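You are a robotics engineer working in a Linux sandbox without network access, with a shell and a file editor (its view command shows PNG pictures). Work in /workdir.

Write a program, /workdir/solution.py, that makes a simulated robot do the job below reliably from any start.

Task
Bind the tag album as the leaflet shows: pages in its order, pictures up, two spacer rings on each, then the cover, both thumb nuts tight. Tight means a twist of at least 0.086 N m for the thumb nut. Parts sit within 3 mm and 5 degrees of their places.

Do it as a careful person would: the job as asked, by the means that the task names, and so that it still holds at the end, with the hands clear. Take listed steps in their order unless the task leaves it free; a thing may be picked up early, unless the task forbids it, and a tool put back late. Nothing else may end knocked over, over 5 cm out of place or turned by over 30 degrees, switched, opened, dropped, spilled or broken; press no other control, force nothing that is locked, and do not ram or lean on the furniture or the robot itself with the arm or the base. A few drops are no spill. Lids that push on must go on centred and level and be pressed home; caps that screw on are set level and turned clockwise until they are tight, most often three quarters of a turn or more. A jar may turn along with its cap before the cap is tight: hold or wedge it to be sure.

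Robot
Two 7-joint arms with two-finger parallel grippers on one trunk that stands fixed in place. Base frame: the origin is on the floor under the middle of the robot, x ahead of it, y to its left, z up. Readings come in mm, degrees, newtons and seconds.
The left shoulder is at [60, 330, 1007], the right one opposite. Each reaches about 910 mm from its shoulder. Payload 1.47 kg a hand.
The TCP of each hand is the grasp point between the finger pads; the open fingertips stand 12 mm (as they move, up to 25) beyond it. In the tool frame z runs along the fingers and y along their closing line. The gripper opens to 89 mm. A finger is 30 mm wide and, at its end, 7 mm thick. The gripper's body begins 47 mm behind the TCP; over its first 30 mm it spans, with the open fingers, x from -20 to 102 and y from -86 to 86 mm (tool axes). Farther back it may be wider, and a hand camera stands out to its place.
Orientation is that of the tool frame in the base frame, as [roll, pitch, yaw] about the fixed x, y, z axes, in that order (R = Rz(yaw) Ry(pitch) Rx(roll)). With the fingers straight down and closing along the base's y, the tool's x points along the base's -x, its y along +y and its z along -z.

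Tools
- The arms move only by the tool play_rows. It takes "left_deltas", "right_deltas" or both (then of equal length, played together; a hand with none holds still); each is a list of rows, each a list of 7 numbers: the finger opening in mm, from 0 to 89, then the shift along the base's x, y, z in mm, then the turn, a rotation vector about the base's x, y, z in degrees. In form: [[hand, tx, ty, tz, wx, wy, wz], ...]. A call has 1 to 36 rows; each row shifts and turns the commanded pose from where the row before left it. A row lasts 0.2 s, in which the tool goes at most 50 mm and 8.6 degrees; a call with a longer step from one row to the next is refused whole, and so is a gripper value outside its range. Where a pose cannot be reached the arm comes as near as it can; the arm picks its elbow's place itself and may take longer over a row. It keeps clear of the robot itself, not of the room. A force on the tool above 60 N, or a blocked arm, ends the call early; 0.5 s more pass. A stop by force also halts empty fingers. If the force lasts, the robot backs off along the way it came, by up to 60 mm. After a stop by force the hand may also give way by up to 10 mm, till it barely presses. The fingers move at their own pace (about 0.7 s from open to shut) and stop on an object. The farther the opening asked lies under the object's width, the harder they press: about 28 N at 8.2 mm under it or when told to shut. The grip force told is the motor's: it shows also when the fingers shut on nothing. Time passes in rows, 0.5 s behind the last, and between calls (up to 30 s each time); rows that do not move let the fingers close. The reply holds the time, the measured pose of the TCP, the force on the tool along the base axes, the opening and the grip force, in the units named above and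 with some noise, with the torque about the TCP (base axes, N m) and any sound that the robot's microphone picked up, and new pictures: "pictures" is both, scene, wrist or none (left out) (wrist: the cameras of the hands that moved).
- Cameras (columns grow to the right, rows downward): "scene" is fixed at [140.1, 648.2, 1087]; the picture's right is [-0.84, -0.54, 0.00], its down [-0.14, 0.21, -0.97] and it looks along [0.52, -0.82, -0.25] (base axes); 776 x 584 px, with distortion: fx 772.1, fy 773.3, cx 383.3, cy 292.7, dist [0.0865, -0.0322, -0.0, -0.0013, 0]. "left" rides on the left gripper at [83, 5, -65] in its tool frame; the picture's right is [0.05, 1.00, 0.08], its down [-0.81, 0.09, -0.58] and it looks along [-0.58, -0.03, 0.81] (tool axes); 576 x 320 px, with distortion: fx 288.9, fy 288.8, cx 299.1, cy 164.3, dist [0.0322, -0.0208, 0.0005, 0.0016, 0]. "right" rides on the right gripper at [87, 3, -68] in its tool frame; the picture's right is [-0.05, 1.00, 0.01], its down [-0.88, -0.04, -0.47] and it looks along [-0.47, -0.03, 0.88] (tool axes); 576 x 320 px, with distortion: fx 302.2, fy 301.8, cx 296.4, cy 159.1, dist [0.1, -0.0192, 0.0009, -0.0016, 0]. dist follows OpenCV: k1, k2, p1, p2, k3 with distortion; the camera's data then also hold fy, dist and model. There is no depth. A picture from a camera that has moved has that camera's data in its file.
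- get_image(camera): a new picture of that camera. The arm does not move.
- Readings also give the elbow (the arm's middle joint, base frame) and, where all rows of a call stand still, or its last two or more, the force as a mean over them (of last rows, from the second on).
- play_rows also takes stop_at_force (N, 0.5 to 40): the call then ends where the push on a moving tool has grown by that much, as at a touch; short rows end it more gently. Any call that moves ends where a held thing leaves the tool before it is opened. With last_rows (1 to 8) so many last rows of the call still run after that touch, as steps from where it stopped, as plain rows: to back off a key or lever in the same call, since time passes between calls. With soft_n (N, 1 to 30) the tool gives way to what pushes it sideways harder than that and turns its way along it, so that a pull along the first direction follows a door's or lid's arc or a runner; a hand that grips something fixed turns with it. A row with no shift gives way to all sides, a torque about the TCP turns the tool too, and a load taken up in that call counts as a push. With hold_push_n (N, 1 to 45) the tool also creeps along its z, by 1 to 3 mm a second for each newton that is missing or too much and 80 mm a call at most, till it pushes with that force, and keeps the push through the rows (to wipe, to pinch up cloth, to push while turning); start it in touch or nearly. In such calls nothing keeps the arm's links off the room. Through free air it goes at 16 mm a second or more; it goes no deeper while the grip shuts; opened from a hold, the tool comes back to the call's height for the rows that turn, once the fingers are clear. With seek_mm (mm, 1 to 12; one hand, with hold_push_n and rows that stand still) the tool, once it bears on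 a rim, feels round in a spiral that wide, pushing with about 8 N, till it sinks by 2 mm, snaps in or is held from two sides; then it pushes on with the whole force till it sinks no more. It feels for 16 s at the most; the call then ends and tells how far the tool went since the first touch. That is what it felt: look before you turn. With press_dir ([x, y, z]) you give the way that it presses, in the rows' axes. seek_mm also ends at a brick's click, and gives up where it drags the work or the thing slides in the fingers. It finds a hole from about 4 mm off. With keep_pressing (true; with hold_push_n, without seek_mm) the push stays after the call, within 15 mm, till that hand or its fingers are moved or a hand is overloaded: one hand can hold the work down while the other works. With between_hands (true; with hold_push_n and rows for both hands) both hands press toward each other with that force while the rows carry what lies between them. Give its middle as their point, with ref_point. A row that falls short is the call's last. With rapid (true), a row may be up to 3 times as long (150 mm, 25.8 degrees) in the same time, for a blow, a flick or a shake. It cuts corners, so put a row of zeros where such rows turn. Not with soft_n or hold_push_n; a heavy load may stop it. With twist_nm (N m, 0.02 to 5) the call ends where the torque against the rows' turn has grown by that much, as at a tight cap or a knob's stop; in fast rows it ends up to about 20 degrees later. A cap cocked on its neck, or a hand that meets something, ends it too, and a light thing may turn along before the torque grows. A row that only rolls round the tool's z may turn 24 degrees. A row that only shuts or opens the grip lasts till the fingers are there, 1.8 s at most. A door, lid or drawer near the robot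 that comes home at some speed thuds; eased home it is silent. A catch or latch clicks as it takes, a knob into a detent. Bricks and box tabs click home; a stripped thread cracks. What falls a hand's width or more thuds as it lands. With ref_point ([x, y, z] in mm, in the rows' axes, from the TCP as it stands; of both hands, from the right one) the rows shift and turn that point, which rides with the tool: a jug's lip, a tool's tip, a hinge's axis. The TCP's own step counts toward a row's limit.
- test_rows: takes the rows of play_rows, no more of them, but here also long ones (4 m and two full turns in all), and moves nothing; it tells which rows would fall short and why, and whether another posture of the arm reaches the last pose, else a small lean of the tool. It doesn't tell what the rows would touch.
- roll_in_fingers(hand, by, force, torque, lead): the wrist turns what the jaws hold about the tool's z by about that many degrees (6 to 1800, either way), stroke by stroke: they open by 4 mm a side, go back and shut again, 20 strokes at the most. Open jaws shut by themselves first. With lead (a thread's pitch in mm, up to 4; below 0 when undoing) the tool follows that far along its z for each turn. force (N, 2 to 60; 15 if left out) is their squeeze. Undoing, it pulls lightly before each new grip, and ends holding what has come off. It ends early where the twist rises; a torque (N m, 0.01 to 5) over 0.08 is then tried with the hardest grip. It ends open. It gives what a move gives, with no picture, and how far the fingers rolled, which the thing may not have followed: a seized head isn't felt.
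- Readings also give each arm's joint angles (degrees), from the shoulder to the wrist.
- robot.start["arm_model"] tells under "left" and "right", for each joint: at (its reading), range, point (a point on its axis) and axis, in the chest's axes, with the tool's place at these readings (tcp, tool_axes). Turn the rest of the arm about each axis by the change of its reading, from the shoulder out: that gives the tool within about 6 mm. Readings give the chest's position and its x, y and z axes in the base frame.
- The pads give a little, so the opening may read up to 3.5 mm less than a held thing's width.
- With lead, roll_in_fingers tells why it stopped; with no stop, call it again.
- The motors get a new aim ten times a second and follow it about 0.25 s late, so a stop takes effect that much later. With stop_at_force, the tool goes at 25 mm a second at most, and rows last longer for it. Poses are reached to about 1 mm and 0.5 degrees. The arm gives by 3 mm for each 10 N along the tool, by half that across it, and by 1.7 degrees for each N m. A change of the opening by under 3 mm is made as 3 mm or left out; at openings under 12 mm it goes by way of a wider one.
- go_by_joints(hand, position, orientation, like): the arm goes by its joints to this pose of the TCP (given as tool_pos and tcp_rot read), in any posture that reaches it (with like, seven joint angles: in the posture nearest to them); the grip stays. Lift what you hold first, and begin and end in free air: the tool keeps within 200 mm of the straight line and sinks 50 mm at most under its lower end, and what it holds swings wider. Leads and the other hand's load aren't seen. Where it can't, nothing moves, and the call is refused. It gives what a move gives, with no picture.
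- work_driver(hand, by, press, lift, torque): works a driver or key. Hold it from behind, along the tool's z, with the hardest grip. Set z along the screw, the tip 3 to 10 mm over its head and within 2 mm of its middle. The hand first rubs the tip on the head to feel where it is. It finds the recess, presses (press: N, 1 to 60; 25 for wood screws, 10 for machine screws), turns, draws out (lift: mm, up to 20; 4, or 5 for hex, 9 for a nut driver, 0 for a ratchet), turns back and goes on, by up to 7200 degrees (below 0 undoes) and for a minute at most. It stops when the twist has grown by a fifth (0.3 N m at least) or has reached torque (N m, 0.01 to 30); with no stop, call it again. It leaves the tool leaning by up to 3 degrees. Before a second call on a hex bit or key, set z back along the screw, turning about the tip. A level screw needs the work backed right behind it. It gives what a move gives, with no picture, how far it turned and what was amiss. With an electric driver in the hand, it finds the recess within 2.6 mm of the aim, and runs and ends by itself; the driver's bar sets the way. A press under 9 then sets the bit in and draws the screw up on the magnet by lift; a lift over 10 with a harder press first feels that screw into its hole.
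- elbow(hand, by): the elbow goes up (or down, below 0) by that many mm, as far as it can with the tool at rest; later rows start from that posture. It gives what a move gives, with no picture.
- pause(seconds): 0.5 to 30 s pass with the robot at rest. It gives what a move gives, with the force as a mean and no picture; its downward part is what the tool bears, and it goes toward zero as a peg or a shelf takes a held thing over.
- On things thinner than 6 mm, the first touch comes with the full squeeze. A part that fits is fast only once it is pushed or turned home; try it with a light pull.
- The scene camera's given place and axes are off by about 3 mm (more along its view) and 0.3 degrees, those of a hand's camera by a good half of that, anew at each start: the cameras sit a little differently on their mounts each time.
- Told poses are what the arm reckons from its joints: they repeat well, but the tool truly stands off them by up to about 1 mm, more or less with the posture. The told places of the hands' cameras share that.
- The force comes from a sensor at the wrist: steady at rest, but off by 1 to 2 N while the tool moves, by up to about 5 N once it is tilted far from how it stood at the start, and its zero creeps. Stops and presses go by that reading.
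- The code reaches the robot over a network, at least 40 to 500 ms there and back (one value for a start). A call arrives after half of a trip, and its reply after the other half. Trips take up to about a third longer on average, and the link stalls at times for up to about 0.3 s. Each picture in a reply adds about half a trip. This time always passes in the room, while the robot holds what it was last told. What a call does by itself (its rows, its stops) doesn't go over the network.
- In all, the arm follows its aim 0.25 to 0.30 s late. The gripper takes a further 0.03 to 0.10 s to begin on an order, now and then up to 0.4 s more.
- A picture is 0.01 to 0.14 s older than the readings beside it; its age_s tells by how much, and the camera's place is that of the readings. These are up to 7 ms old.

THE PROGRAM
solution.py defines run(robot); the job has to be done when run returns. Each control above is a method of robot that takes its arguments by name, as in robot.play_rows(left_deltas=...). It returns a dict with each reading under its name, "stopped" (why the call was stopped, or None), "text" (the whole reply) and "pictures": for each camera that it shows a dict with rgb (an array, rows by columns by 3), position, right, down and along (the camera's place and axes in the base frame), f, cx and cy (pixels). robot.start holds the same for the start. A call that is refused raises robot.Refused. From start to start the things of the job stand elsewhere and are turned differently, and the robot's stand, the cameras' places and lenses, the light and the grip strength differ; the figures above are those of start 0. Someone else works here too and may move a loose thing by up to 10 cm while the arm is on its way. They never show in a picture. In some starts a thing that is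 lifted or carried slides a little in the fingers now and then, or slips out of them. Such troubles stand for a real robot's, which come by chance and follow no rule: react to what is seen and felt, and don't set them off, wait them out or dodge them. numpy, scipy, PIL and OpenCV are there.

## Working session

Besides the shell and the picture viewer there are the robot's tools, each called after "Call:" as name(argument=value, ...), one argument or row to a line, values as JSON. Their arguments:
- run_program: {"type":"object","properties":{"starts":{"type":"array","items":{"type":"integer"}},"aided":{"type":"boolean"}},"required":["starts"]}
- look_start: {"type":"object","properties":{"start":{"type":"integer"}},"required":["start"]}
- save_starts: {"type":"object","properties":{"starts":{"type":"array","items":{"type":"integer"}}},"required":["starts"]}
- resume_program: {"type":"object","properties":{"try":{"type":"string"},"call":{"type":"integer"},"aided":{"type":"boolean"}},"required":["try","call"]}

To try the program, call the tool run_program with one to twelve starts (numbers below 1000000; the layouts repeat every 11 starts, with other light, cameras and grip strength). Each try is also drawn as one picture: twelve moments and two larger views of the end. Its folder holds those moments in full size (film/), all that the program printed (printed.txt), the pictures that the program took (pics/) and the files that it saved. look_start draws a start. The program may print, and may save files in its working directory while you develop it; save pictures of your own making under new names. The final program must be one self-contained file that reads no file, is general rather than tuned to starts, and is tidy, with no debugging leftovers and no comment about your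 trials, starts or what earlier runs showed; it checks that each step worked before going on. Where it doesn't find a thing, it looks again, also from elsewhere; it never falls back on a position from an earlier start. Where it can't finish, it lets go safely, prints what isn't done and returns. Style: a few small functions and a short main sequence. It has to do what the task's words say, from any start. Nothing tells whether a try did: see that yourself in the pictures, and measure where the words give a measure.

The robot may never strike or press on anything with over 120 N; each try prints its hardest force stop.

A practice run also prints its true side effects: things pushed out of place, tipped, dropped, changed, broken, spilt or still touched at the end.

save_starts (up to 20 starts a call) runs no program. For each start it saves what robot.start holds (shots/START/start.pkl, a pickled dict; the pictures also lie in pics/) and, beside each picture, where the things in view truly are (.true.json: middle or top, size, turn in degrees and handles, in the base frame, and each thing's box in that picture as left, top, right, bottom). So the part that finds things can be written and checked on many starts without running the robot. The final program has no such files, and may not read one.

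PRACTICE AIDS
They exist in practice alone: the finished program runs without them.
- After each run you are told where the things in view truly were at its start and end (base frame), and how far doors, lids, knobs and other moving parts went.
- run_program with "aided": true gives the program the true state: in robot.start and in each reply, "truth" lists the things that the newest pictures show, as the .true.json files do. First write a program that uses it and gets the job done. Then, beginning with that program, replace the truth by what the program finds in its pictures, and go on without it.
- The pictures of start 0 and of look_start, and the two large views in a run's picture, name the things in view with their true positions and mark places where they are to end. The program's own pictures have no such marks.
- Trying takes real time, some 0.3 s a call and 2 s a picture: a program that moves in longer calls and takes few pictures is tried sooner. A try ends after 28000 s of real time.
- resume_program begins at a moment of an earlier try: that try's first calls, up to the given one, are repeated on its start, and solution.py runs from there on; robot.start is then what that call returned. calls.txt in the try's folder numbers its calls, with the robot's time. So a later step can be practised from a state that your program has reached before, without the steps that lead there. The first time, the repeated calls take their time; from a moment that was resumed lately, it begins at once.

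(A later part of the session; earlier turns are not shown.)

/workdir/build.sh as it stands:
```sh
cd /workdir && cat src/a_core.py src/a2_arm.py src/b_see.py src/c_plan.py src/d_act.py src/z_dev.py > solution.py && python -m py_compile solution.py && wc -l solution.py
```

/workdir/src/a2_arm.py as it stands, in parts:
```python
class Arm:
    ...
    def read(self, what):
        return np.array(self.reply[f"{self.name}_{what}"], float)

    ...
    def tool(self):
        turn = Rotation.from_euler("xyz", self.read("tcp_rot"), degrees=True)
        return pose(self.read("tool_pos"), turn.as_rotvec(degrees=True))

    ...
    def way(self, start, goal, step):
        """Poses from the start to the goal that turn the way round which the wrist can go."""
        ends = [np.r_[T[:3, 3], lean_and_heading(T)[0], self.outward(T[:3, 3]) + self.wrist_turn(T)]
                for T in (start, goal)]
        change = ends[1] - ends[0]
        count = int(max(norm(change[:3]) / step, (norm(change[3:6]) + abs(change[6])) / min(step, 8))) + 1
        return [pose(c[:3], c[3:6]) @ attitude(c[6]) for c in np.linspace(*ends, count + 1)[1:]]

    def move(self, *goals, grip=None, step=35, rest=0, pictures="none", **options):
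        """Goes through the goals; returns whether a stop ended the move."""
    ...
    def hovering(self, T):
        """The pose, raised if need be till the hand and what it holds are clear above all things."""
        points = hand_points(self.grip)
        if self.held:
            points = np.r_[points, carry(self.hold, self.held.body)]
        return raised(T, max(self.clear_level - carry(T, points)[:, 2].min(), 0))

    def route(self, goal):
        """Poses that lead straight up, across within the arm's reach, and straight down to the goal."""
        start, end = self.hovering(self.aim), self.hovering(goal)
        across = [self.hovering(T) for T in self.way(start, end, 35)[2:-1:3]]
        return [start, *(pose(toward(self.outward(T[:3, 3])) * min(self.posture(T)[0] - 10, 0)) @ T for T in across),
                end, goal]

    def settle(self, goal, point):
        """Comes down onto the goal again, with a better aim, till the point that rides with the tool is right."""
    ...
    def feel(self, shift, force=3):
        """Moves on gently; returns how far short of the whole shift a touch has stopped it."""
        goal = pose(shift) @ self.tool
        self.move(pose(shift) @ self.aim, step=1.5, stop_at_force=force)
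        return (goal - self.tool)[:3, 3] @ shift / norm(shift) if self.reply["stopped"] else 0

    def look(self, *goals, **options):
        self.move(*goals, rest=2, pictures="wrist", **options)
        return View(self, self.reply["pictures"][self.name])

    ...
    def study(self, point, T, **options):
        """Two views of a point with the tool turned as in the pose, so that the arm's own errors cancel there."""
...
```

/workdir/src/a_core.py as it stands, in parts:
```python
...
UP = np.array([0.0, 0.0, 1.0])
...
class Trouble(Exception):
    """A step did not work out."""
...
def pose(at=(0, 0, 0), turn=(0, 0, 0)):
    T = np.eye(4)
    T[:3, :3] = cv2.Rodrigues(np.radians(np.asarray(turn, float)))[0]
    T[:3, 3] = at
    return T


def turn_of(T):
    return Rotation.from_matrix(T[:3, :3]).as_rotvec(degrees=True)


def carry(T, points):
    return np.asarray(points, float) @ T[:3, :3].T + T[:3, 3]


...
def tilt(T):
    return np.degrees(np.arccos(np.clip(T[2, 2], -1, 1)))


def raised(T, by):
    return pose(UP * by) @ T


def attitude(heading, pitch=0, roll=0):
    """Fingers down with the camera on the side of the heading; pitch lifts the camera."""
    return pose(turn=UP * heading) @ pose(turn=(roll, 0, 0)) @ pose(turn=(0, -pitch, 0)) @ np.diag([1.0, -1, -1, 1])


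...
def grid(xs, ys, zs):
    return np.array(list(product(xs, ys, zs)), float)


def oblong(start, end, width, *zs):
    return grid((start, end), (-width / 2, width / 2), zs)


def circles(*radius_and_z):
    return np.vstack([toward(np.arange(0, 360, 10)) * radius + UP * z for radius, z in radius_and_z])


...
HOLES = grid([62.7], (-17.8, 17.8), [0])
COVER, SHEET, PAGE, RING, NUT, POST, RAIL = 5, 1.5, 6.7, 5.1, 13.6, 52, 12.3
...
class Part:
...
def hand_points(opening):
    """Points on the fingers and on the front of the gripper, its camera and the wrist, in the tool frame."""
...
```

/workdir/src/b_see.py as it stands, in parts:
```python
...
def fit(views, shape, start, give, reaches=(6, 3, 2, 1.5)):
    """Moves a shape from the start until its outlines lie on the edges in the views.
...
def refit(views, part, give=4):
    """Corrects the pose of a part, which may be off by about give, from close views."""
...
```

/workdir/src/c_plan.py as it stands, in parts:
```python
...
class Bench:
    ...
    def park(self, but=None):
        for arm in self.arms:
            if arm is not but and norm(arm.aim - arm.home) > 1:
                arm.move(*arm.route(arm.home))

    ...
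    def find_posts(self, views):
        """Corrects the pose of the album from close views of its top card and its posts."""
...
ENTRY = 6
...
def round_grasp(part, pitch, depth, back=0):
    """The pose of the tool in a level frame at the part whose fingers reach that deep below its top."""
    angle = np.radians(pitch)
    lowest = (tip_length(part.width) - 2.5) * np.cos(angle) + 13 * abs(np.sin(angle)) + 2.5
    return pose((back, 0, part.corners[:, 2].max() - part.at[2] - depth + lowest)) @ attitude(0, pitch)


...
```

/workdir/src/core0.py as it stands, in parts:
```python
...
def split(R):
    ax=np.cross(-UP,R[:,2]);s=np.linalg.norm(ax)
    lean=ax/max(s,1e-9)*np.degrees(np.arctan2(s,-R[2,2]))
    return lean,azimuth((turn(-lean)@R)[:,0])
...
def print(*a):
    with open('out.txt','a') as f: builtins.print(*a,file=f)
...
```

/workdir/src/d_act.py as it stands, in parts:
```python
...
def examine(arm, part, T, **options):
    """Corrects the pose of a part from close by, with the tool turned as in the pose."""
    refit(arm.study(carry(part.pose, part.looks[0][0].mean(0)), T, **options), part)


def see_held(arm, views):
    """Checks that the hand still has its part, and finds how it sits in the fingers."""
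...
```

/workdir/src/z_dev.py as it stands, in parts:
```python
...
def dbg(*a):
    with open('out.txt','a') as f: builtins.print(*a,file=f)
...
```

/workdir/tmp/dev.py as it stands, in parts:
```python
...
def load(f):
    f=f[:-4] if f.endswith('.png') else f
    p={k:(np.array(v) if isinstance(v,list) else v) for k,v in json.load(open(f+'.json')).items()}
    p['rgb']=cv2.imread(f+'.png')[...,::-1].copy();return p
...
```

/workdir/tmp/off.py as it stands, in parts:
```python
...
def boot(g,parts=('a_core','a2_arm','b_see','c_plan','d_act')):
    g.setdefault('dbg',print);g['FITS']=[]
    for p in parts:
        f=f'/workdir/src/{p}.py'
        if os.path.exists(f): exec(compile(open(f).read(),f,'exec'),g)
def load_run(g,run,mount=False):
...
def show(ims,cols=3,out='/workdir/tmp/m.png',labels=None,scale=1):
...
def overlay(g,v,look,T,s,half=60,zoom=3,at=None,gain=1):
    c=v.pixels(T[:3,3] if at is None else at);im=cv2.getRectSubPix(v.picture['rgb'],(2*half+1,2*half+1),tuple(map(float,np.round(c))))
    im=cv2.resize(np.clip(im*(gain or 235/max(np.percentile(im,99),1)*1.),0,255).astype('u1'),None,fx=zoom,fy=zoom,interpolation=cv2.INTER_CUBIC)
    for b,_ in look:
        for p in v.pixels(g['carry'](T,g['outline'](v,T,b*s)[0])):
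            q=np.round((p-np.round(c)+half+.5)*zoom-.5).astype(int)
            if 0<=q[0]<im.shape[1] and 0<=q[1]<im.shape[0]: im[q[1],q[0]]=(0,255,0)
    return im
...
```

```bash
cd /workdir; grep -E "^(plan|THREAD|BOUND|posts|lower|real)" runs/013_start6/out.txt | cut -c1-150; tail -32 runs/013_start6/out.txt | head -16 | cut -c1-200
```

```text
plan nut [814. 124. 750.] left 0.6 [0.2 0.  0.4 0. ] G [ 0.  0. 26.] [20.  0.] -15 post [21. 55.  0.] [35. 73. 77.] gap 3.9 10.9 tilt 0
plan nut [737.  97. 750.] left 7.5 [5.  0.  2.4 0. ] G [ 0.  0. 29.] [20.  0.] -90 post [30. 72. 83.] [35. 74. 77.] gap 0.4 13.9 tilt 0
plan blue page [687. 298. 757.] left 2.7 [0.2 0.9 1.6 0.6] G [15.  0. 20.] [25. -0.] 180 post [169.  40.  76.] [21. 71. 78.] gap 6.8 33.6 tilt 3
posts 0.6650246305418719 [0.57 0.03 0.  ] [734.32  42.72 807.27] 89.51511254383891 [-0.15 -0.18]
THREAD blue page 8.330237943614389
posts 0.7298578199052133 [0.44 0.06 0.  ] [734.6   42.76 808.61] 89.41948170554923 [ 0.31 -0.07]
THREAD blue page 5.877888046726029
posts 0.6586538461538461 [ 0.34  0.14 -0.01] [735.06  42.29 808.03] 89.22147258395012 [0.21 0.05]
THREAD blue page 1.0139495903207105
lower 33.43777586273859 31.43777586273859 [ 0.11  0.52 40.79]
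BOUND blue page [ 0.55 -0.11  0.71] [-0.7   0.    0.36]
plan ring [623. -86. 760.] left 0.2 [0.  0.  0.2 0. ] G [ 0.  0. 26.] [15.  0.] 0 post [72. 56. 45.] [28. 66. 27.] gap 5.2 31.4 tilt 0
posts 0.4957983193277311 [-0.19  0.14  0.01] [734.27  43.27 807.93] 89.15936866567401 [ 0.28 -0.12]
THREAD ring 0
lower 3.878190936017859 1.8781909360178588 [ 0.18 -0.04 38.18]
BOUND ring [ 0.21 -0.06  0.32] [-0. -0. -0.]
plan ring [642.  -5. 760.] left 0.0 [0. 0. 0. 0.] G [ 0.  0. 24.] [5. 0.] 0 post [70. 64. 32.] [26. 76.  7.] gap 5.1 27.5 tilt 0
posts 0.6282051282051282 [-0.42  0.29  0.01] [734.63  42.53 809.04] 88.8516325090388 [ 0.11 -0.68]
THREAD ring 5.300923359500966
posts 0.6360166513236465 [-0.41  0.38  0.01] [734.52  42.89 808.25] 89.00300349584762 [ 0.36 -0.23]
THREAD ring 4.900053457472361
posts 0.598504146452873 [-0.29  0.44  0.01] [734.71  42.72 808.55] 88.98100244268436 [ 0.65 -0.56]
THREAD ring 4.606008418016464
posts 0.4777185408795466 [-0.25  0.18  0.01] [734.59  42.65 808.35] 88.92217506566521 [-0.05 -0.59]
THREAD ring 0
lower 3.2134786163653644 1.2134786163653644 [-0.31 -0.09 38.85]
BOUND ring [-0.03 -0.02 -0.07] [-0.  0. -0.]
plan orange page [ 681. -338.  757.] right 2.2 [0.  0.  2.2 0. ] G [-9. -0. 20.] [25. -0.] 0 post [111.  64. 104.] [24. 73. 79.] gap 6.3 32.2 tilt 1
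posts 0.6106274985327509 [-0.31 -0.08  0.04] [733.67  43.74 808.56] 89.3188880204139 [-0.64 -0.51]
THREAD orange page 0.5036149105361643
lower 30.69094811696698 28.69094811696698 [-0.56 -0.21 33.83]
BOUND orange page [-0.01  0.27  0.62] [0.16 0.49 0.29]
plan ring [ 614. -125.  760.] left 0.2 [0.  0.  0.2 0. ] G [ 0.  0. 26.] [15.  0.] 0 post [53. 60. 48.] [30. 65. 27.] gap 5.2 24.2 tilt 0
posts 0.590735038824841 [-0.33 -0.05 -0.03] [733.82  42.65 808.81] 89.42154110476042 [ 0.05 -0.36]
THREAD ring 0
lower 1.5051493168652996 -0.4948506831347004 [-0.71  0.03 32.62]
BOUND ring [-0.8  -0.16 -0.47] [ 0. -0.  0.]
plan ring [608.  43. 760.] left 0.0 [0. 0. 0. 0.] G [ 0.  0. 24.] [5. 0.] 0 post [123.  56.  30.] [26. 77.  7.] gap 5.1 22.4 tilt 0
posts 0.6423357664233577 [-0.37 -0.22 -0.04] [734.43  42.29 808.59] 89.27291106468591 [ 0.19 -0.35]
THREAD ring 0
lower 2.7059117267410784 0.7059117267410784 [ 0.26 -0.   32.56]
BOUND ring [ 0.18 -0.36 -0.52] [-0. -0. -0.]
plan purple page [615. 338. 757.] left 2.8 [0.  0.1 2.7 0. ] G [ 1.  2. 19.] [-20.   7.] -3 post [132.  70.  33.] [ 23.  67. 106.] gap 2.4 21.0 tilt 0
posts 0.5535658411232822 [-0.1   0.11  0.04] [732.97  42.69 808.25] 89.45220543424365 [ 0.44 -0.2 ]
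THREAD purple page 0.29592155561158356
lower 20.976645255622202 18.976645255622202 [ 0.12 -0.45 27.19]
BOUND purple page [0.02 0.11 0.23] [-0.19  0.02  0.51]
plan ring [600.   4. 760.] left 0.2 [0.  0.  0.2 0. ] G [ 0.  0. 26.] [15.  0.] 0 post [144.  44.  42.] [30. 65. 27.] gap 5.2 19.9 tilt 0
posts 0.5470574188232422 [-0.18 -0.18  0.  ] [733.17  42.78 808.43] 89.56983618274735 [ 0.28 -0.34]
THREAD ring 0
lower 1.423858163002933 -0.576141836997067 [ 0.66  0.01 25.49]
BOUND ring [-0.54 -0.12  0.42] [-0.  0. -0.]
plan ring [632. -45. 757.] left 0.0 [0. 0. 0. 0.] G [ 0.  0. 24.] [5. 0.] 0 post [57. 67. 35.] [26. 76.  7.] gap 5.1 13.7 tilt 0
posts 0.6311475409836066 [-0.19 -0.22 -0.02] [733.43  42.57 808.46] 89.53618727751169 [ 0.72 -0.41]
THREAD ring 0
lower 4.054301414759948 2.054301414759948 [ 0.12 -0.5  25.97]
BOUND ring [-0.08 -0.04 -0.18] [0. 0. 0.]
plan yellow page [767. 252. 756.] left 5.3 [0.8 1.4 3.1 1.4] G [-9.  2. 18.] [-10.   7.] -1 post [25. 76. 57.] [ 23.  66. 112.] gap 1.7 16.9 tilt 5
posts 0.620253164556962 [-0.03  0.1   0.02] [733.3   43.   807.66] 89.23704032617421 [0.72 0.09]
THREAD yellow page 0.627917641980868
lower 13.708626285506398 11.708626285506398 [-0.21 -0.35 24.5 ]
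BOUND yellow page [ 0.05 -0.07  0.19] [-0.56 -0.27 -0.31]
plan ring [591. -36. 757.] left 0.2 [0.  0.  0.2 0. ] G [ 0.  0. 26.] [15.  0.] 60 post [ 70.  72. 106.] [30. 65. 27.] gap 3.5 13.0 tilt 0
posts 0.5014316514990795 [-0.27  0.04 -0.03] [733.85  43.1  808.46] 89.33861609690132 [0.04 0.01]
THREAD ring 0
lower 1.782705020136632 -0.2172949798633681 [ 0.58  0.34 18.41]
BOUND ring [ 0.37 -0.06 -0.65] [-0.  0. -0.]
plan ring [ 564. -157.  760.] left 0.0 [0. 0. 0. 0.] G [ 0.  0. 24.] [5. 0.] 0 post [37. 72. 46.] [26. 76.  7.] gap 5.1 12.2 tilt 0
posts 0.6885899763840896 [-0.06 -0.18 -0.02] [733.93  43.25 807.62] 89.35937909253433 [0.   0.33]
THREAD ring 0
lower -0.9503492610226658 -2.950349261022666 [-0.25  0.46 18.94]
BOUND ring [-0.02  0.32  0.56] [ 0. -0. -0.]
plan red page [ 594. -310.  756.] right 1.9 [0.  0.2 1.6 0. ] G [-9. -0. 20.] [25.  0.] 0 post [184.  58. 115.] [21. 74. 78.] gap 6.1 15.5 tilt 0
posts 0.40310077519379844 [ 0.02  0.12 -0.  ] [732.71  44.25 808.3 ] 89.59395463568227 [-0.33 -0.16]
THREAD red page 0.33041588634484487
lower 15.812156342081948 11.675762889691669 [ 0.43 -0.32 14.14]
BOUND red page [ 0.37 -0.39  0.64] [ 0.1   0.13 -0.14]
plan ring [582. -77. 760.] left 0.2 [0.  0.  0.2 0. ] G [ 0.  0. 26.] [15.  0.] 0 post [109.  50.  49.] [31. 65. 27.] gap 5.2 8.2 tilt 0
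posts 0.5292734339617301 [ 0.08 -0.11  0.02] [733.76  43.77 808.74] 89.69118031007967 [ 0.16 -0.35]
THREAD ring 0
lower 2.891328582458982 0.891328582458982 [-0.37 -0.23 11.73]
BOUND ring [-0.42  0.08 -0.48] [ 0. -0.  0.]
plan ring [ 573. -116.  760.] left 0.0 [0. 0. 0. 0.] G [ 0.  0. 24.] [5. 0.] 0 post [59. 67. 44.] [26. 76.  7.] gap 5.1 7.0 tilt 0
posts 0.5980115683681994 [-0.19 -0.1  -0.01] [734.16  43.34 808.61] 89.40414395924654 [ 0.14 -0.35]
THREAD ring 4.9021371103738325
posts 0.5909090909090909 [-0.21 -0.16 -0.02] [734.27  43.39 808.38] 89.44306792343366 [ 0.18 -0.18]
THREAD ring 4.399735857852293
posts 0.5173772323963254 [-0.14 -0.11 -0.01] [734.32  43.31 808.39] 89.51991913208249 [ 0.59 -0.23]
THREAD ring 5.3019004075485565
posts 0.5191181945800781 [-0.01 -0.15 -0.01] [733.99  43.27 809.28] 89.38482196969476 [-0.81 -1.35]
THREAD ring 6.41006677418538
real 658.2670896053314 cpu 14.522253909
  362 l bind/thread/settle t 703.9 p [716.0, 42.7, 840.9] F [-0.2, 0.5, -0.2] 0.0 w 16.0 20.0 J [18, 56, 12, 54, -12, 65, -2] 
settle [ 0.78 -0.3  -0.52] [-0.11 -0.32  0.17]
  363 l bind/thread/settle t 705.1 p [717.1, 42.4, 839.3] F [-0.3, 0.1, -0.4] 0.01 w 16.0 19.8 J [18, 56, 12, 55, -12, 64, -2] 
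  364 l bind/thread/feel t 707.4 p [717.4, 41.9, 832.7] F [0.2, 0.0, 0.5] 0.01 w 16.0 19.9 J [18, 57, 12, 56, -12, 64, -2] STOP row 9 (left hand): the force on the tool changed by as much
t: 707.4
left_tool_pos: [717.4, 41.9, 832.7]
left_tcp_rot: [-178.7, -5.2, -30.4]
left_wrist_force: [0.2, 0.0, 0.5]
left_wrist_torque: [0.0, 0.03, 0.01]
left_width: 16.0
left_grip_force: 19.9
left_joint angles: [17.6, 56.7, 12.1, 55.5, -12.0, 63.5, -1.6]
left_elbow: [317.1, 237.0, 1125.2]
right_tool_pos: [519.9, -478.3, 1009.0]
right_tcp_rot: [-180.0, -9.9, 0.3]
right_wrist_force: [0.6, -0.6, -1.3]
```

```bash
cd /workdir && cat > tmp/fits.py <<'E'
"""fits.py run name tagfilter [half zoom cols last]"""
import sys;sys.path.insert(0,'tmp')
from off import *
import warnings;warnings.simplefilter('ignore')
boot(globals())
runs,name,tag=sys.argv[1:4];half,zoom,cols,last=[float(a) for a in sys.argv[4:]]
ims=[];L=[]
for run in runs.split(','):
    arms,V=load_run(globals(),run,True);I=[];M=[]
    for n,s,T,m,ids in pickle.load(open(f'runs/{run}/fits.pkl','rb')):
        held=len(ids)==1
        if name in n and (held if tag=='held' else (tag in V[ids[0]].tag and not held)):
            for i in ids:
                p=Part(n,T,s);I.append(overlay(globals(),V[i],p.looks,T,1,half=int(half),zoom=zoom,gain=0,at=carry(T,p.looks[0][0].mean(0))));M.append(f'{i} {m:.2f}')
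    ims+=I[-int(last):];L+=M[-int(last):]
show(ims,int(cols),labels=L)
E
python tmp/fits.py 013_start6,013_start1 ring held 36 3 6 14
```

```text
(no output)
```

View /workdir/tmp/m.png

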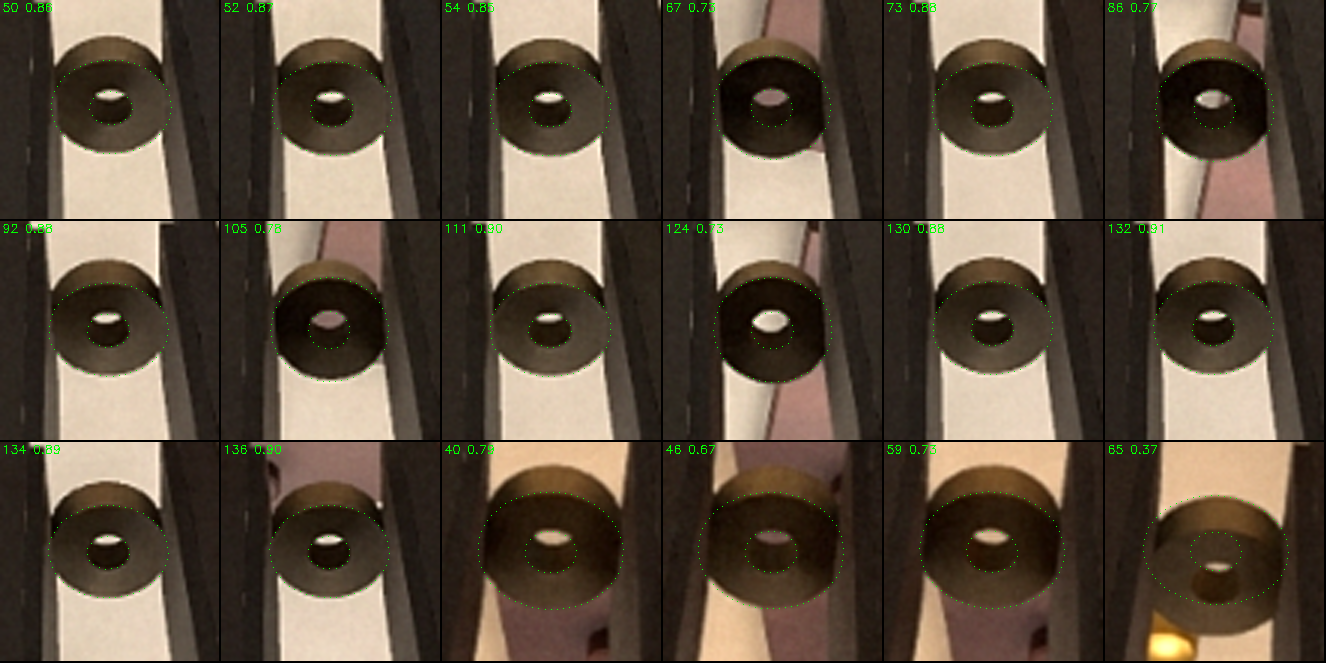

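```bash
cd /workdir && grep -vE "^(left_|right_|chest|t:|$)" runs/013_start1/out.txt | tail -42 | head -20 | cut -c1-170; echo; grep -vE "^(left_|right_|chest|t:|$)" runs/013_start6/out.txt | sed -n '33,85p' | cut -c1-170; grep -c . runs/013_start1/calls.txt; tail -4 runs/013_start1/calls.txt | cut -c1-200
```

```text
  137 l bind/lower_home/release t 326.2 p [737.9, 95.6, 853.5] F [-0.1, 0.0, 0.0] 0.01 w 25.8 0.1 J [22, 58, -6, 49, 3, 70, 18] 
study [-0.25 -0.25  1.  ] [-0.6   0.25  1.  ] 1.1825764137732078
  138 l bind/examine/study/look t 328.2 p [732.6, 132.4, 853.2] F [0.2, -0.3, -0.2] 0.01 w 25.8 0.1 J [20, 50, -6, 62, 3, 62, 15] 
  139 l bind/examine/study/look t 330.6 p [683.2, 59.1, 852.7] F [0.4, -0.1, 0.1] 0.01 w 25.8 0.0 J [28, 45, -6, 72, 2, 59, 23] 
refit ring 0.9 [ 0.06 -0.07  1.23] [-0.  0. -0.] [60, 61] [736.74  96.21 767.54]
BOUND ring [-0.07 -0.05  1.23] [-0.  0. -0.]
plan ring [636. -54. 754.] left 0.0 [0. 0. 0. 0.] G [ 0.  0. 24.] [0. 0.] 0 post [31. 76. 34.] [39. 79. 20.] gap 5.4 25.4 tilt 0
study [-0.25 -0.25  1.  ] [-0.25  0.5   1.  ] 1.483040159488472
  140 l take/examine/study/look t 333.0 p [591.1, 23.7, 852.4] F [0.2, -0.1, -0.1] 0.0 w 25.8 0.0 J [33, 34, -4, 89, 2, 57, 28] 
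  141 l take/examine/study/look t 335.5 p [591.3, -92.8, 851.7] F [0.4, 0.0, 0.2] 0.0 w 25.8 0.0 J [40, 50, -2, 63, 2, 68, 38] 
refit ring 0.98 [ 0.47 -0.34 -1.51] [0. 0. 0.] [62, 63] [636.48 -54.45 752.91]
  142 l bind/take t 337.6 p [637.0, -53.0, 796.8] F [0.4, 0.0, -0.5] 0.0 w 25.8 0.1 J [35, 57, -2, 58, 2, 65, 33] 
settle [-0.51 -1.46 -3.18] [-0.2  0.   0.1]
  143 l bind/take/settle t 339.0 p [636.6, -54.8, 793.8] F [0.2, -0.1, 0.0] 0.0 w 25.8 0.1 J [35, 58, -2, 58, 2, 64, 33] 
settle [-0.12  0.35 -0.19] [-0.2  0.   0.1]
  144 l bind/take/feel t 342.2 p [636.8, -55.1, 776.9] F [0.4, -0.1, -0.1] 0.0 w 25.8 0.1 J [35, 59, -2, 58, 2, 63, 33] 
  145 l bind/take t 343.6 p [636.8, -55.1, 777.2] F [0.4, 0.1, -0.1] 0.0 w 15.6 18.1 J [35, 59, -2, 58, 2, 63, 33] 
  146 l bind/take t 345.2 p [636.5, -54.8, 792.3] F [0.6, 0.1, -0.4] 0.01 w 15.6 18.3 J [35, 58, -2, 58, 2, 64, 33] 
study [-0.25 -0.25  1.  ] [-0.25  0.5   1.  ] 1.4750335492148792
  147 l bind/thread/study/look t 347.8 p [665.6, 53.1, 852.6] F [0.4, -0.1, -0.2] 0.01 w 15.6 17.4 J [28, 46, -6, 69, 4, 65, 22] 

read_nut [737.26  97.07 750.18] [0. 0. 1.] -0.2484366036287143
refit nut 0.76 [-0.01  0.03 -0.16] [0. 0. 0.] [24, 25] [737.25  97.1  750.02]
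plan nut [737.  97. 750.] left 7.5 [5.  0.  2.4 0. ] G [ 0.  0. 29.] [20.  0.] -90 post [30. 72. 83.] [35. 74. 77.] gap 0.4 13.9 tilt 0
plan blue page [687. 298. 757.] left 2.7 [0.2 0.9 1.6 0.6] G [15.  0. 20.] [25. -0.] 180 post [169.  40.  76.] [21. 71. 78.] gap 6.8 33.6 tilt 3
study [-0.25  0.    1.  ] [-0.6 -0.5  1. ] 1.6433317533591798
  27 l take/examine/study/look t 68.4 p [730.2, 223.7, 854.0] F [-0.7, 0.7, 0.4] -0.06 w 62.9 0.1 J [49, 49, -47, 87, 18, 42, 48] 
  28 l take/examine/study/look t 70.5 p [634.1, 246.5, 853.4] F [-0.9, 0.6, 0.3] -0.06 w 62.9 0.0 J [66, 36, -57, 115, 15, 31, 49] 
refit blue page 1.0 [-0.72 -0.23 -0.87] [-0.21 -0.14 -0.04] [26, 27] [686.52 297.61 756.21]
  29 l bind/take t 72.4 p [675.9, 287.6, 793.0] F [-0.8, 0.7, 0.3] -0.07 w 62.9 0.2 J [50, 45, -46, 108, 20, 26, 42] 
settle [-0.09  0.01  0.35] [ 0.01  0.15 -0.12]
  30 l bind/take/feel t 75.4 p [676.5, 286.8, 776.5] F [-0.3, 0.3, 0.2] -0.03 w 62.9 0.1 J [49, 47, -44, 107, 21, 24, 42] 
  31 l bind/take t 76.6 p [676.5, 286.7, 776.4] F [-0.2, 0.3, 0.5] -0.03 w 53.6 20.5 J [49, 47, -44, 107, 21, 24, 42] 
  32 l bind/take t 78.0 p [676.2, 287.0, 791.9] F [-0.1, 0.3, 0.2] -0.01 w 53.6 20.3 J [50, 45, -45, 108, 20, 25, 43] 
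study [-0.25 -0.5   1.  ] [-0.6  -0.75  1.  ] 6.137840878334535
  33 l bind/thread/study/look t 84.2 p [649.1, 119.3, 857.9] F [-0.3, -0.2, 0.4] 0.02 w 53.6 21.0 J [15, 32, -2, 96, 34, 50, -100] 
  34 l bind/thread/study/look t 86.1 p [622.4, 69.9, 857.9] F [-0.1, -0.1, 0.0] 0.01 w 53.6 20.8 J [19, 29, 0, 100, 34, 45, -95] 
refit blue page 1.0 [-1.2  -0.4  -1.17] [ 0.22 -2.69  0.18] [29] [623.15  54.72 836.61]
refit back cover 1.0 [ 1.18 -1.76 -2.46] [-0.77 -0.13  0.09] [28, 29] [733.95 -20.54 754.95]
posts 0.6650246305418719 [0.57 0.03 0.  ] [734.32  42.72 807.27] 89.51511254383891 [-0.15 -0.18]
  35 l bind/thread t 88.4 p [734.2, -5.1, 833.3] F [0.0, -0.3, 0.3] 0.01 w 53.6 20.2 J [20, 60, 1, 54, 29, 57, -85] 
settle [-1.5   1.03  0.23] [-0.14 -0.04 -0.  ]
  36 l bind/thread/settle t 89.8 p [732.5, -4.0, 834.7] F [-0.1, 0.0, 0.6] 0.0 w 53.6 19.9 J [19, 58, 2, 56, 29, 56, -86] 
settle [ 0.21  0.11 -0.76] [ 0.36  0.12 -0.1 ]
  37 l bind/thread/settle t 91.0 p [732.4, -4.5, 832.9] F [0.0, 0.2, 0.2] 0.01 w 53.6 20.3 J [20, 59, 1, 55, 29, 56, -86] 
settle [0.29 0.43 0.63] [-0.15 -0.13  0.04]
  38 l bind/thread/settle t 92.4 p [732.5, -4.4, 833.7] F [-0.5, 0.2, 0.3] 0.04 w 53.6 20.4 J [20, 59, 1, 55, 28, 56, -86] 
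settle [ 0.19  0.33 -0.17] [-0.15 -0.13  0.04]
  39 l bind/thread/feel t 94.4 p [732.8, -4.2, 828.3] F [-0.1, 0.0, 0.3] 0.0 w 53.6 20.6 J [20, 59, 2, 55, 28, 56, -86] STOP row 7 (left hand): the force on the tool chan
  40 l bind/thread/look t 95.4 p [732.9, -4.3, 828.7] F [-0.2, -0.1, 0.2] 0.01 w 53.6 20.2 J [20, 59, 2, 55, 28, 56, -86] 
refit blue page 1.0 [0.24 0.38 0.14] [ 0.12 -0.39 -0.05] [30] [734.2  -19.99 808.23]
THREAD blue page 8.330237943614389
study [-0.25 -0.5   1.  ] [-0.6  -0.75  1.  ] 6.386307069774059
  41 l bind/thread/study/look t 97.9 p [615.2, 73.7, 858.2] F [0.1, -0.1, 0.3] 0.0 w 53.6 20.7 J [14, 27, 5, 104, 36, 42, -100] 
  42 l bind/thread/study/look t 99.8 p [642.3, 125.3, 858.5] F [-0.1, 0.0, 0.0] 0.01 w 53.6 20.5 J [9, 30, 4, 100, 35, 47, -104] 
refit blue page 1.0 [ 0.16 -0.23 -0.1 ] [0.05 0.02 0.07] [32] [643.83 109.19 838.09]
refit back cover 1.0 [-0.22  0.08  1.46] [ 0.46  0.11 -0.1 ] [31, 32] [733.74 -20.46 756.42]
posts 0.7298578199052133 [0.44 0.06 0.  ] [734.6   42.76 808.61] 89.41948170554923 [ 0.31 -0.07]
  43 l bind/thread t 102.3 p [732.8, -3.5, 835.3] F [0.0, -0.1, 0.4] -0.01 w 53.6 20.3 J [19, 59, 3, 55, 28, 57, -86] 
settle [-0.38 -0.38 -0.22] [0.17 0.04 0.25]
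  44 l bind/thread/settle t 103.5 p [732.6, -4.2, 835.4] F [0.0, 0.0, 0.1] 0.0 w 53.6 20.3 J [19, 59, 2, 56, 28, 56, -86] 
settle [ 0.23  0.27 -0.4 ] [ 0.07  0.05 -0.25]
  45 l bind/thread/feel t 105.6 p [732.6, -4.2, 828.0] F [0.0, -0.1, 0.0] 0.01 w 53.6 20.6 J [19, 59, 3, 56, 28, 56, -86] STOP row 7 (left hand): the force on the tool ch
  46 l bind/thread/look t 106.6 p [732.6, -4.2, 828.2] F [-0.1, 0.0, 0.2] 0.01 w 53.6 20.8 J [19, 59, 3, 56, 28, 56, -86] 
refit blue page 1.0 [0.04 0.1  0.14] [ 0.   -0.09 -0.06] [33] [734.08 -20.26 807.95]
THREAD blue page 5.877888046726029
study [-0.25 -0.5   1.  ] [-0.6  -0.75  1.  ] 6.314695983409376
  47 l bind/thread/study/look t 108.9 p [617.2, 73.3, 859.0] F [0.0, 0.2, 0.2] 0.0 w 53.6 20.1 J [13, 28, 6, 103, 35, 43, -99] 
  48 l bind/thread/study/look t 110.8 p [643.3, 125.0, 858.4] F [0.1, -0.1, 0.5] 0.0 w 53.6 20.1 J [8, 30, 5, 99, 34, 48, -103] 
refit blue page 1.0 [-0.06 -0.14  0.03] [-0.06 -0.02  0.05] [35] [644.56 108.79 838.18]
refit back cover 1.0 [ 0.4  -0.48 -0.43] [-0.09  0.12 -0.2 ] [34, 35] [734.14 -20.94 755.98]
posts 0.6586538461538461 [ 0.34  0.14 -0.01] [735.06  42.29 808.03] 89.22147258395012 [0.21 0.05]
  49 l bind/thread t 113.2 p [732.1, -4.9, 834.8] F [-0.2, -0.1, 0.1] 0.01 w 53.6 20.5 J [18, 59, 4, 55, 27, 56, -86] 
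settle [ 0.87  0.56 -0.67] [-0.16 -0.08 -0.  ]
148
145 343.6 s play_rows
146 345.2 s play_rows
147 347.8 s play_rows
148 350.1 s play_rows
```

```bash
cd /workdir && cat > tmp/t24.py <<'E'
import sys;sys.path.insert(0,'tmp')
from off import *
import warnings;warnings.simplefilter('ignore')
boot(globals())
for run in('013_start6','013_start1'):
    arms,V=load_run(globals(),run,True)
    for n,s,T,m,ids in pickle.load(open(f'runs/{run}/fits.pkl','rb')):
        if n=='ring' and len(ids)==1:
            v=V[ids[0]];p=Part(n,T,s);o=[]
            for looks in(p.looks,p.looks+[(p.body,0)],[(p.body,0)]):
                R=max((fit([v],looks,raised(T,z),(3,3,3),(9,5,3,2,1.5)) for z in(0,-4,4)),key=lambda r:r[1]);o+=[(R[0]-T)[:3,3]@v.tool[:3,:3],round(R[1],2)]
            tr=[t for t in v.truth or [] if 'ring' in t['name'] and norm(t['centre']-T[:3,3])<12]
            print(ids,round(m,2),*o,[(t['centre']-carry(T,UP*2.55*s))@v.tool[:3,:3] for t in tr])
print([t for t in V[28].truth if 'back' in t['name']],[t['name'] for t in V[28].truth])
E
python tmp/t24.py
```

```text
[42] 0.71 [-1.16  0.2   0.92] 0.74 [-2.2   0.19  1.88] 0.85 [-2.22  0.17  1.91] 1.0 [array([-0.05, -0.16, -0.87])]
[48] 0.82 [-0.54  0.1   0.46] 0.86 [-0.9   0.1   0.79] 0.92 [-0.74  0.09  0.63] 1.0 [array([ 0.14, -0.78, -0.68])]
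[50] 0.86 [-0.49  0.04  0.46] 0.86 [-1.5   0.04  1.4 ] 0.91 [-0.83  0.04  0.75] 1.0 [array([-0.45, -0.21, -0.93])]
[52] 0.87 [-0.08  0.02  0.06] 0.87 [-0.63  0.02  0.53] 0.93 [-0.72  0.02  0.57] 1.0 [array([ 0.08,  0.19, -0.52])]
[54] 0.85 [ 1.29  0.02 -1.18] 0.84 [-1.05  0.04  0.93] 0.92 [-0.5   0.02  0.38] 1.0 [array([-0.65, -0.22, -0.92])]
[67] 0.73 [-0.94  0.08  0.87] 0.72 [-0.23  0.08  0.24] 0.83 [-1.03  0.06  0.98] 1.0 [array([ 0.06, -0.13, -0.44])]
[73] 0.88 [-0.7   0.04  0.64] 0.88 [-1.77  0.04  1.63] 0.93 [-0.95 -0.02  0.87] 1.0 [array([-0.46, -0.16, -0.76])]
[86] 0.77 [-1.15 -0.16  1.08] 0.75 [-2.24 -0.11  2.11] 0.84 [-1.11 -0.09  1.12] 1.0 [array([ 0.24, -0.67, -0.34])]
[92] 0.88 [-0.68 -0.06  0.62] 0.88 [-1.05 -0.04  0.97] 0.93 [-0.85 -0.06  0.79] 1.0 [array([-0.23, -0.86, -0.68])]
[105] 0.78 [-1.02  0.12  0.95] 0.77 [-1.47  0.11  1.36] 0.85 [-2.1   0.09  1.97] 1.0 [array([ 0.21, -0.16, -0.81])]
[111] 0.9 [-1.94  0.06  1.79] 0.9 [-1.39  0.04  1.29] 0.94 [-1.21 -0.    1.11] 1.0 [array([-0.15, -0.26, -0.05])]
[124] 0.73 [ 0.47 -0.06 -0.52] 0.72 [-0.06 -0.06 -0.13] 0.84 [-0.48 -0.07  0.15] 1.0 [array([ 0.93, -0.37, -0.96])]
[130] 0.88 [-0.63 -0.02  0.61] 0.88 [-1.03 -0.    0.98] 0.93 [-0.96 -0.01  0.91] 1.0 [array([ 0.19, -0.68, -0.48])]
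[132] 0.91 [-0.47 -0.01  0.45] 0.9 [-0.91  0.02  0.84] 0.94 [-0.87  0.03  0.8 ] 1.0 [array([ 0.47,  0.1 , -0.28])]
[134] 0.89 [-0.36  0.01  0.32] 0.88 [-0.9   0.03  0.79] 0.94 [-0.91  0.06  0.76] 1.0 [array([ 0.13, -0.78, -0.84])]
[136] 0.9 [-0.34  0.01  0.27] 0.9 [-0.58  0.02  0.49] 0.94 [-0.52  0.03  0.44] 1.0 [array([ 0.37, -0.4 , -1.46])]
[40] 0.79 [-0.67  0.01  0.63] 0.79 [-0.4   0.01  0.37] 0.87 [-0.79  0.07  0.78] 0.98 [array([ 0.83,  0.45, -0.68])]
[46] 0.67 [-1.46  0.19  1.39] 0.75 [-1.68  0.2   1.64] 0.84 [-1.13  0.23  1.16] 0.97 [array([-0.1 ,  0.48,  0.25])]
[59] 0.73 [-1.06 -0.18  1.08] 0.77 [-1.32 -0.18  1.34] 0.87 [-1.77 -0.19  1.85] 1.0 [array([ 0.03, -0.36, -1.29])]
[65] 0.37 [-1.83  0.36 -3.3 ] 0.79 [-2.51  0.33 -2.66] 0.86 [-2.17  0.27 -3.01] 0.92 [array([-1.53, -0.11, -4.03])]
[] ['blue page', 'spacer ring', 'spacer ring', 'orange page', 'spacer ring', 'spacer ring', 'purple page', 'spacer ring', 'spacer ring', 'yellow page', 'spacer ring', 'spacer ring', 'red page', 'spacer ring', 'spacer ring', 'front cover']
```

```bash
cd /workdir && python - <<'E'
def sub(p,*pairs):
    s=open(p).read()
    for a,b in zip(pairs[::2],pairs[1::2]):
        if isinstance(a,tuple):
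            i=s.index(a[0]);j=s.index(a[1],i) if a[1] else len(s);s=s[:i]+b+s[j:]
        else:
            assert a in s,a
            s=s.replace(a,b)
    open(p,'w').write(s)
import inspect
open('tmp/ed.py','w').write('''def sub(p,*pairs):
    p='/workdir/src/'+p+'.py';s=open(p).read()
    for a,b in zip(pairs[::2],pairs[1::2]):
        if isinstance(a,tuple):
            i=s.index(a[0]);j=s.index(a[1],i) if a[1] else len(s);s=s[:i]+b+s[j:]
        else:
            assert a in s,a
            s=s.replace(a,b)
    open(p,'w').write(s)
''')
E
cd tmp && python - <<'E'
from ed import sub
sub('a_core','circles((8.1, 0), (8.1, RING))','circles((8, 0), (8, RING))','circles((8.1, RING))','circles((8, RING))',
'grid(range(32, 103, 10), range(-30, 31, 10), [-47])','grid(range(30, 103, 6), range(-30, 31, 6), [-47])')
sub('b_see',('def refit','    best = max(matched'),'''def refit(views, part, held=False):
    """Corrects the pose of a part from close views."""
    looks, give = [(part.body, 0)] if held and part.round else part.looks, [1.2 if held else 4] * 3
    if part.round:
        starts, give = [raised(part.pose, by) for by in (0, -4, 4)], give + [20 * (45 < tilt(part.pose) < 135)]
    else:
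        starts, give = [part.pose @ pose((by, 0, 0)) for by in (0, -7, 7)], give + [3, 3, 3]
    fits = [fit(views, looks, start, give, reaches)
            for start in starts for reaches in ((5, 3, 2, 1.5), (14, 9, 5, 3, 2, 1.5))]
''')
sub('a2_arm',('    def settle','    def feel'),'''    def settle(self, goal, point):
        """Comes down onto the goal, and again with a better aim, till the point that rides with the tool is right."""
        self.move(*self.route(raised(goal, 4)))
        aim = goal
        for _ in range(4):
            self.move(raised(aim, 4), aim, step=4.5, rest=1)
            miss = goal @ inv(self.tool)
            dbg('settle', carry(miss, point) - point, turn_of(miss))
            if norm((carry(miss, point) - point) * (1, 1, 0.4)) < 0.45:
                return
            aim = miss @ aim

''','''        start, end = self.hovering(self.aim), self.hovering(goal)
''','''        if norm((goal - self.aim)[:2, 3]) < 6 and norm(turn_of(goal @ inv(self.aim))) < 6:
            return [goal]
        start, end = self.hovering(self.aim), self.hovering(goal)
''','''                dbg(self.reply["text"][:400])
''','','''                return True
        return False
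''','''                return True
        if "hold_push_n" in options:
            self.aim = self.tool
        return False
''',"def feel(self, shift, force=3):","def feel(self, shift, step=1.5):","step=1.5, stop_at_force=force","step=step, stop_at_force=3")
sub('c_plan','circles((5, POST))','circles((3.5, POST))','''        if top not in cards:
            raise Trouble(f"the {top} is not in sight")
''','''        if top not in cards:
            if self.album is None:
                raise Trouble("the back cover is not in sight")
            cards[top] = self.cards[top]
''','''        posts = [(circles((3.5, POST)) + hole) * self.size for hole in HOLES]
        solids = [carry(self.album, body) for body in [oblong(-101, 101, 100, 0)] + posts] + self.bumps
''','''        solids = [tip + circles((3.5, 0)) for tip in self.tips if norm((tip - without.at)[:2]) > 4]
        solids += [carry(self.album, oblong(-101, 101, 100, 0))] + self.bumps
''','''    @property
    def turner(self):''','''    @property
    def tips(self):
        return carry(self.album, (HOLES + UP * POST) * self.size)

    @property
    def turner(self):''','norm((carry(self.album, HOLES * self.size) - spot)[:, :2], axis=1).min() > 12','norm((self.tips - spot)[:, :2], axis=1).min() > 14',
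('        for heading, pitch, roll, depth in product','def round_grasp('),'''        for heading, pitch, roll, depth in product((0, 180), range(-20, 41, 5), (-7, 0, 7), DEPTH_COSTS):
            sink = depth - 13 * abs(np.sin(np.radians(pitch))) + card.width / 2 * abs(np.radians(roll))
            yield (pose((along, 0, edge)) @ attitude(heading, pitch, roll) @ pose(UP * (sink - tip)),
                   8 * min(rails, 0.5) + (along / 50) ** 2 + (pitch / 35) ** 2 + abs(roll) / 7 + DEPTH_COSTS[depth])


''','ENTRY = 6\n','ENTRY = 6\nDEPTH_COSTS = {7.5: 0, 4.5: 1}\n')
sub('d_act','refit(views[-1:], part, give=0.7 if part.round else 2)','refit(views[-1:], part, held=True)',
('def take','def release'),'''def grasp(bench, arm, part, pick):
    bench.park(but=arm)
    relative = inv(part.pose) @ pick
    examine(arm, part, pick, grip=part.width + 9)
    above = raised(part.pose @ relative, 15)
    arm.settle(above, above[:3, 3])
    short = arm.feel(-15 * UP)
    if short > 2.5:
        bench.bumps.append(carry(arm.tool, hand_points(arm.grip)[[0, 13, 112, 125]]))
        raise Trouble(f"something is in the way beside the {part.name}")
    if short:
        arm.move(raised(arm.aim, 1))
    arm.move(grip=part.width - 10, rest=2)
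    arm.held, arm.hold, arm.taken_at = part, inv(arm.tool) @ part.pose, arm.aim


def take(bench, arm, part, pick):
    grasp(bench, arm, part, pick)
    arm.move(raised(arm.aim, 15), step=5)


''',('def thread','def lower_home'),'''def probe(bench, arm, onto, offset):
    """Lowers the held part over the posts, shifted by the offset; returns how far it stays above its way."""
    part, hold = arm.held, arm.hold
    hole = np.zeros(3) if part.round else bench.hinge
    above = bench.album @ pose(offset + UP * (ENTRY + 5)) @ onto
    arm.settle(above @ inv(hold), carry(above, hole))
    arm.feel(-(ENTRY + 6) * bench.album[:3, 2], step=0.6 if part.name == "nut" else 1.2)
    if not part.round:
        see_held(arm, [arm.look()])
    short = (carry(inv(bench.album) @ arm.tool @ arm.hold, hole) - carry(onto, hole))[2]
    dbg('THREAD', part.name, offset[:2], round(short, 1))
    return short


def thread(bench, arm, onto):
    """Brings the held part onto the posts, to that pose in the album's frame, feeling round for them if need be."""
    for search in (np.r_[np.zeros((1, 3)), circles((1.1, 0))[::6]], np.r_[np.zeros((1, 3)), circles((1.1, 0))[3::6], circles((2.1, 0))[::3]]):
        views = arm.study(carry(bench.album, np.array([52, 0, 35]) * bench.size), bench.album @ onto @ inv(arm.hold))
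        see_held(arm, views)
        bench.find_posts(views)
        on = probe(bench, arm, onto, (4.5, 0, 0)) - 1.7 if arm.held.name == "nut" else 1.8
        if any(probe(bench, arm, onto, offset) < on for offset in search):
            return
    raise Trouble(f"the {arm.held.name} does not go onto its post")


''')
E
cd .. && sh build.sh
```

```text
1084 solution.py
```

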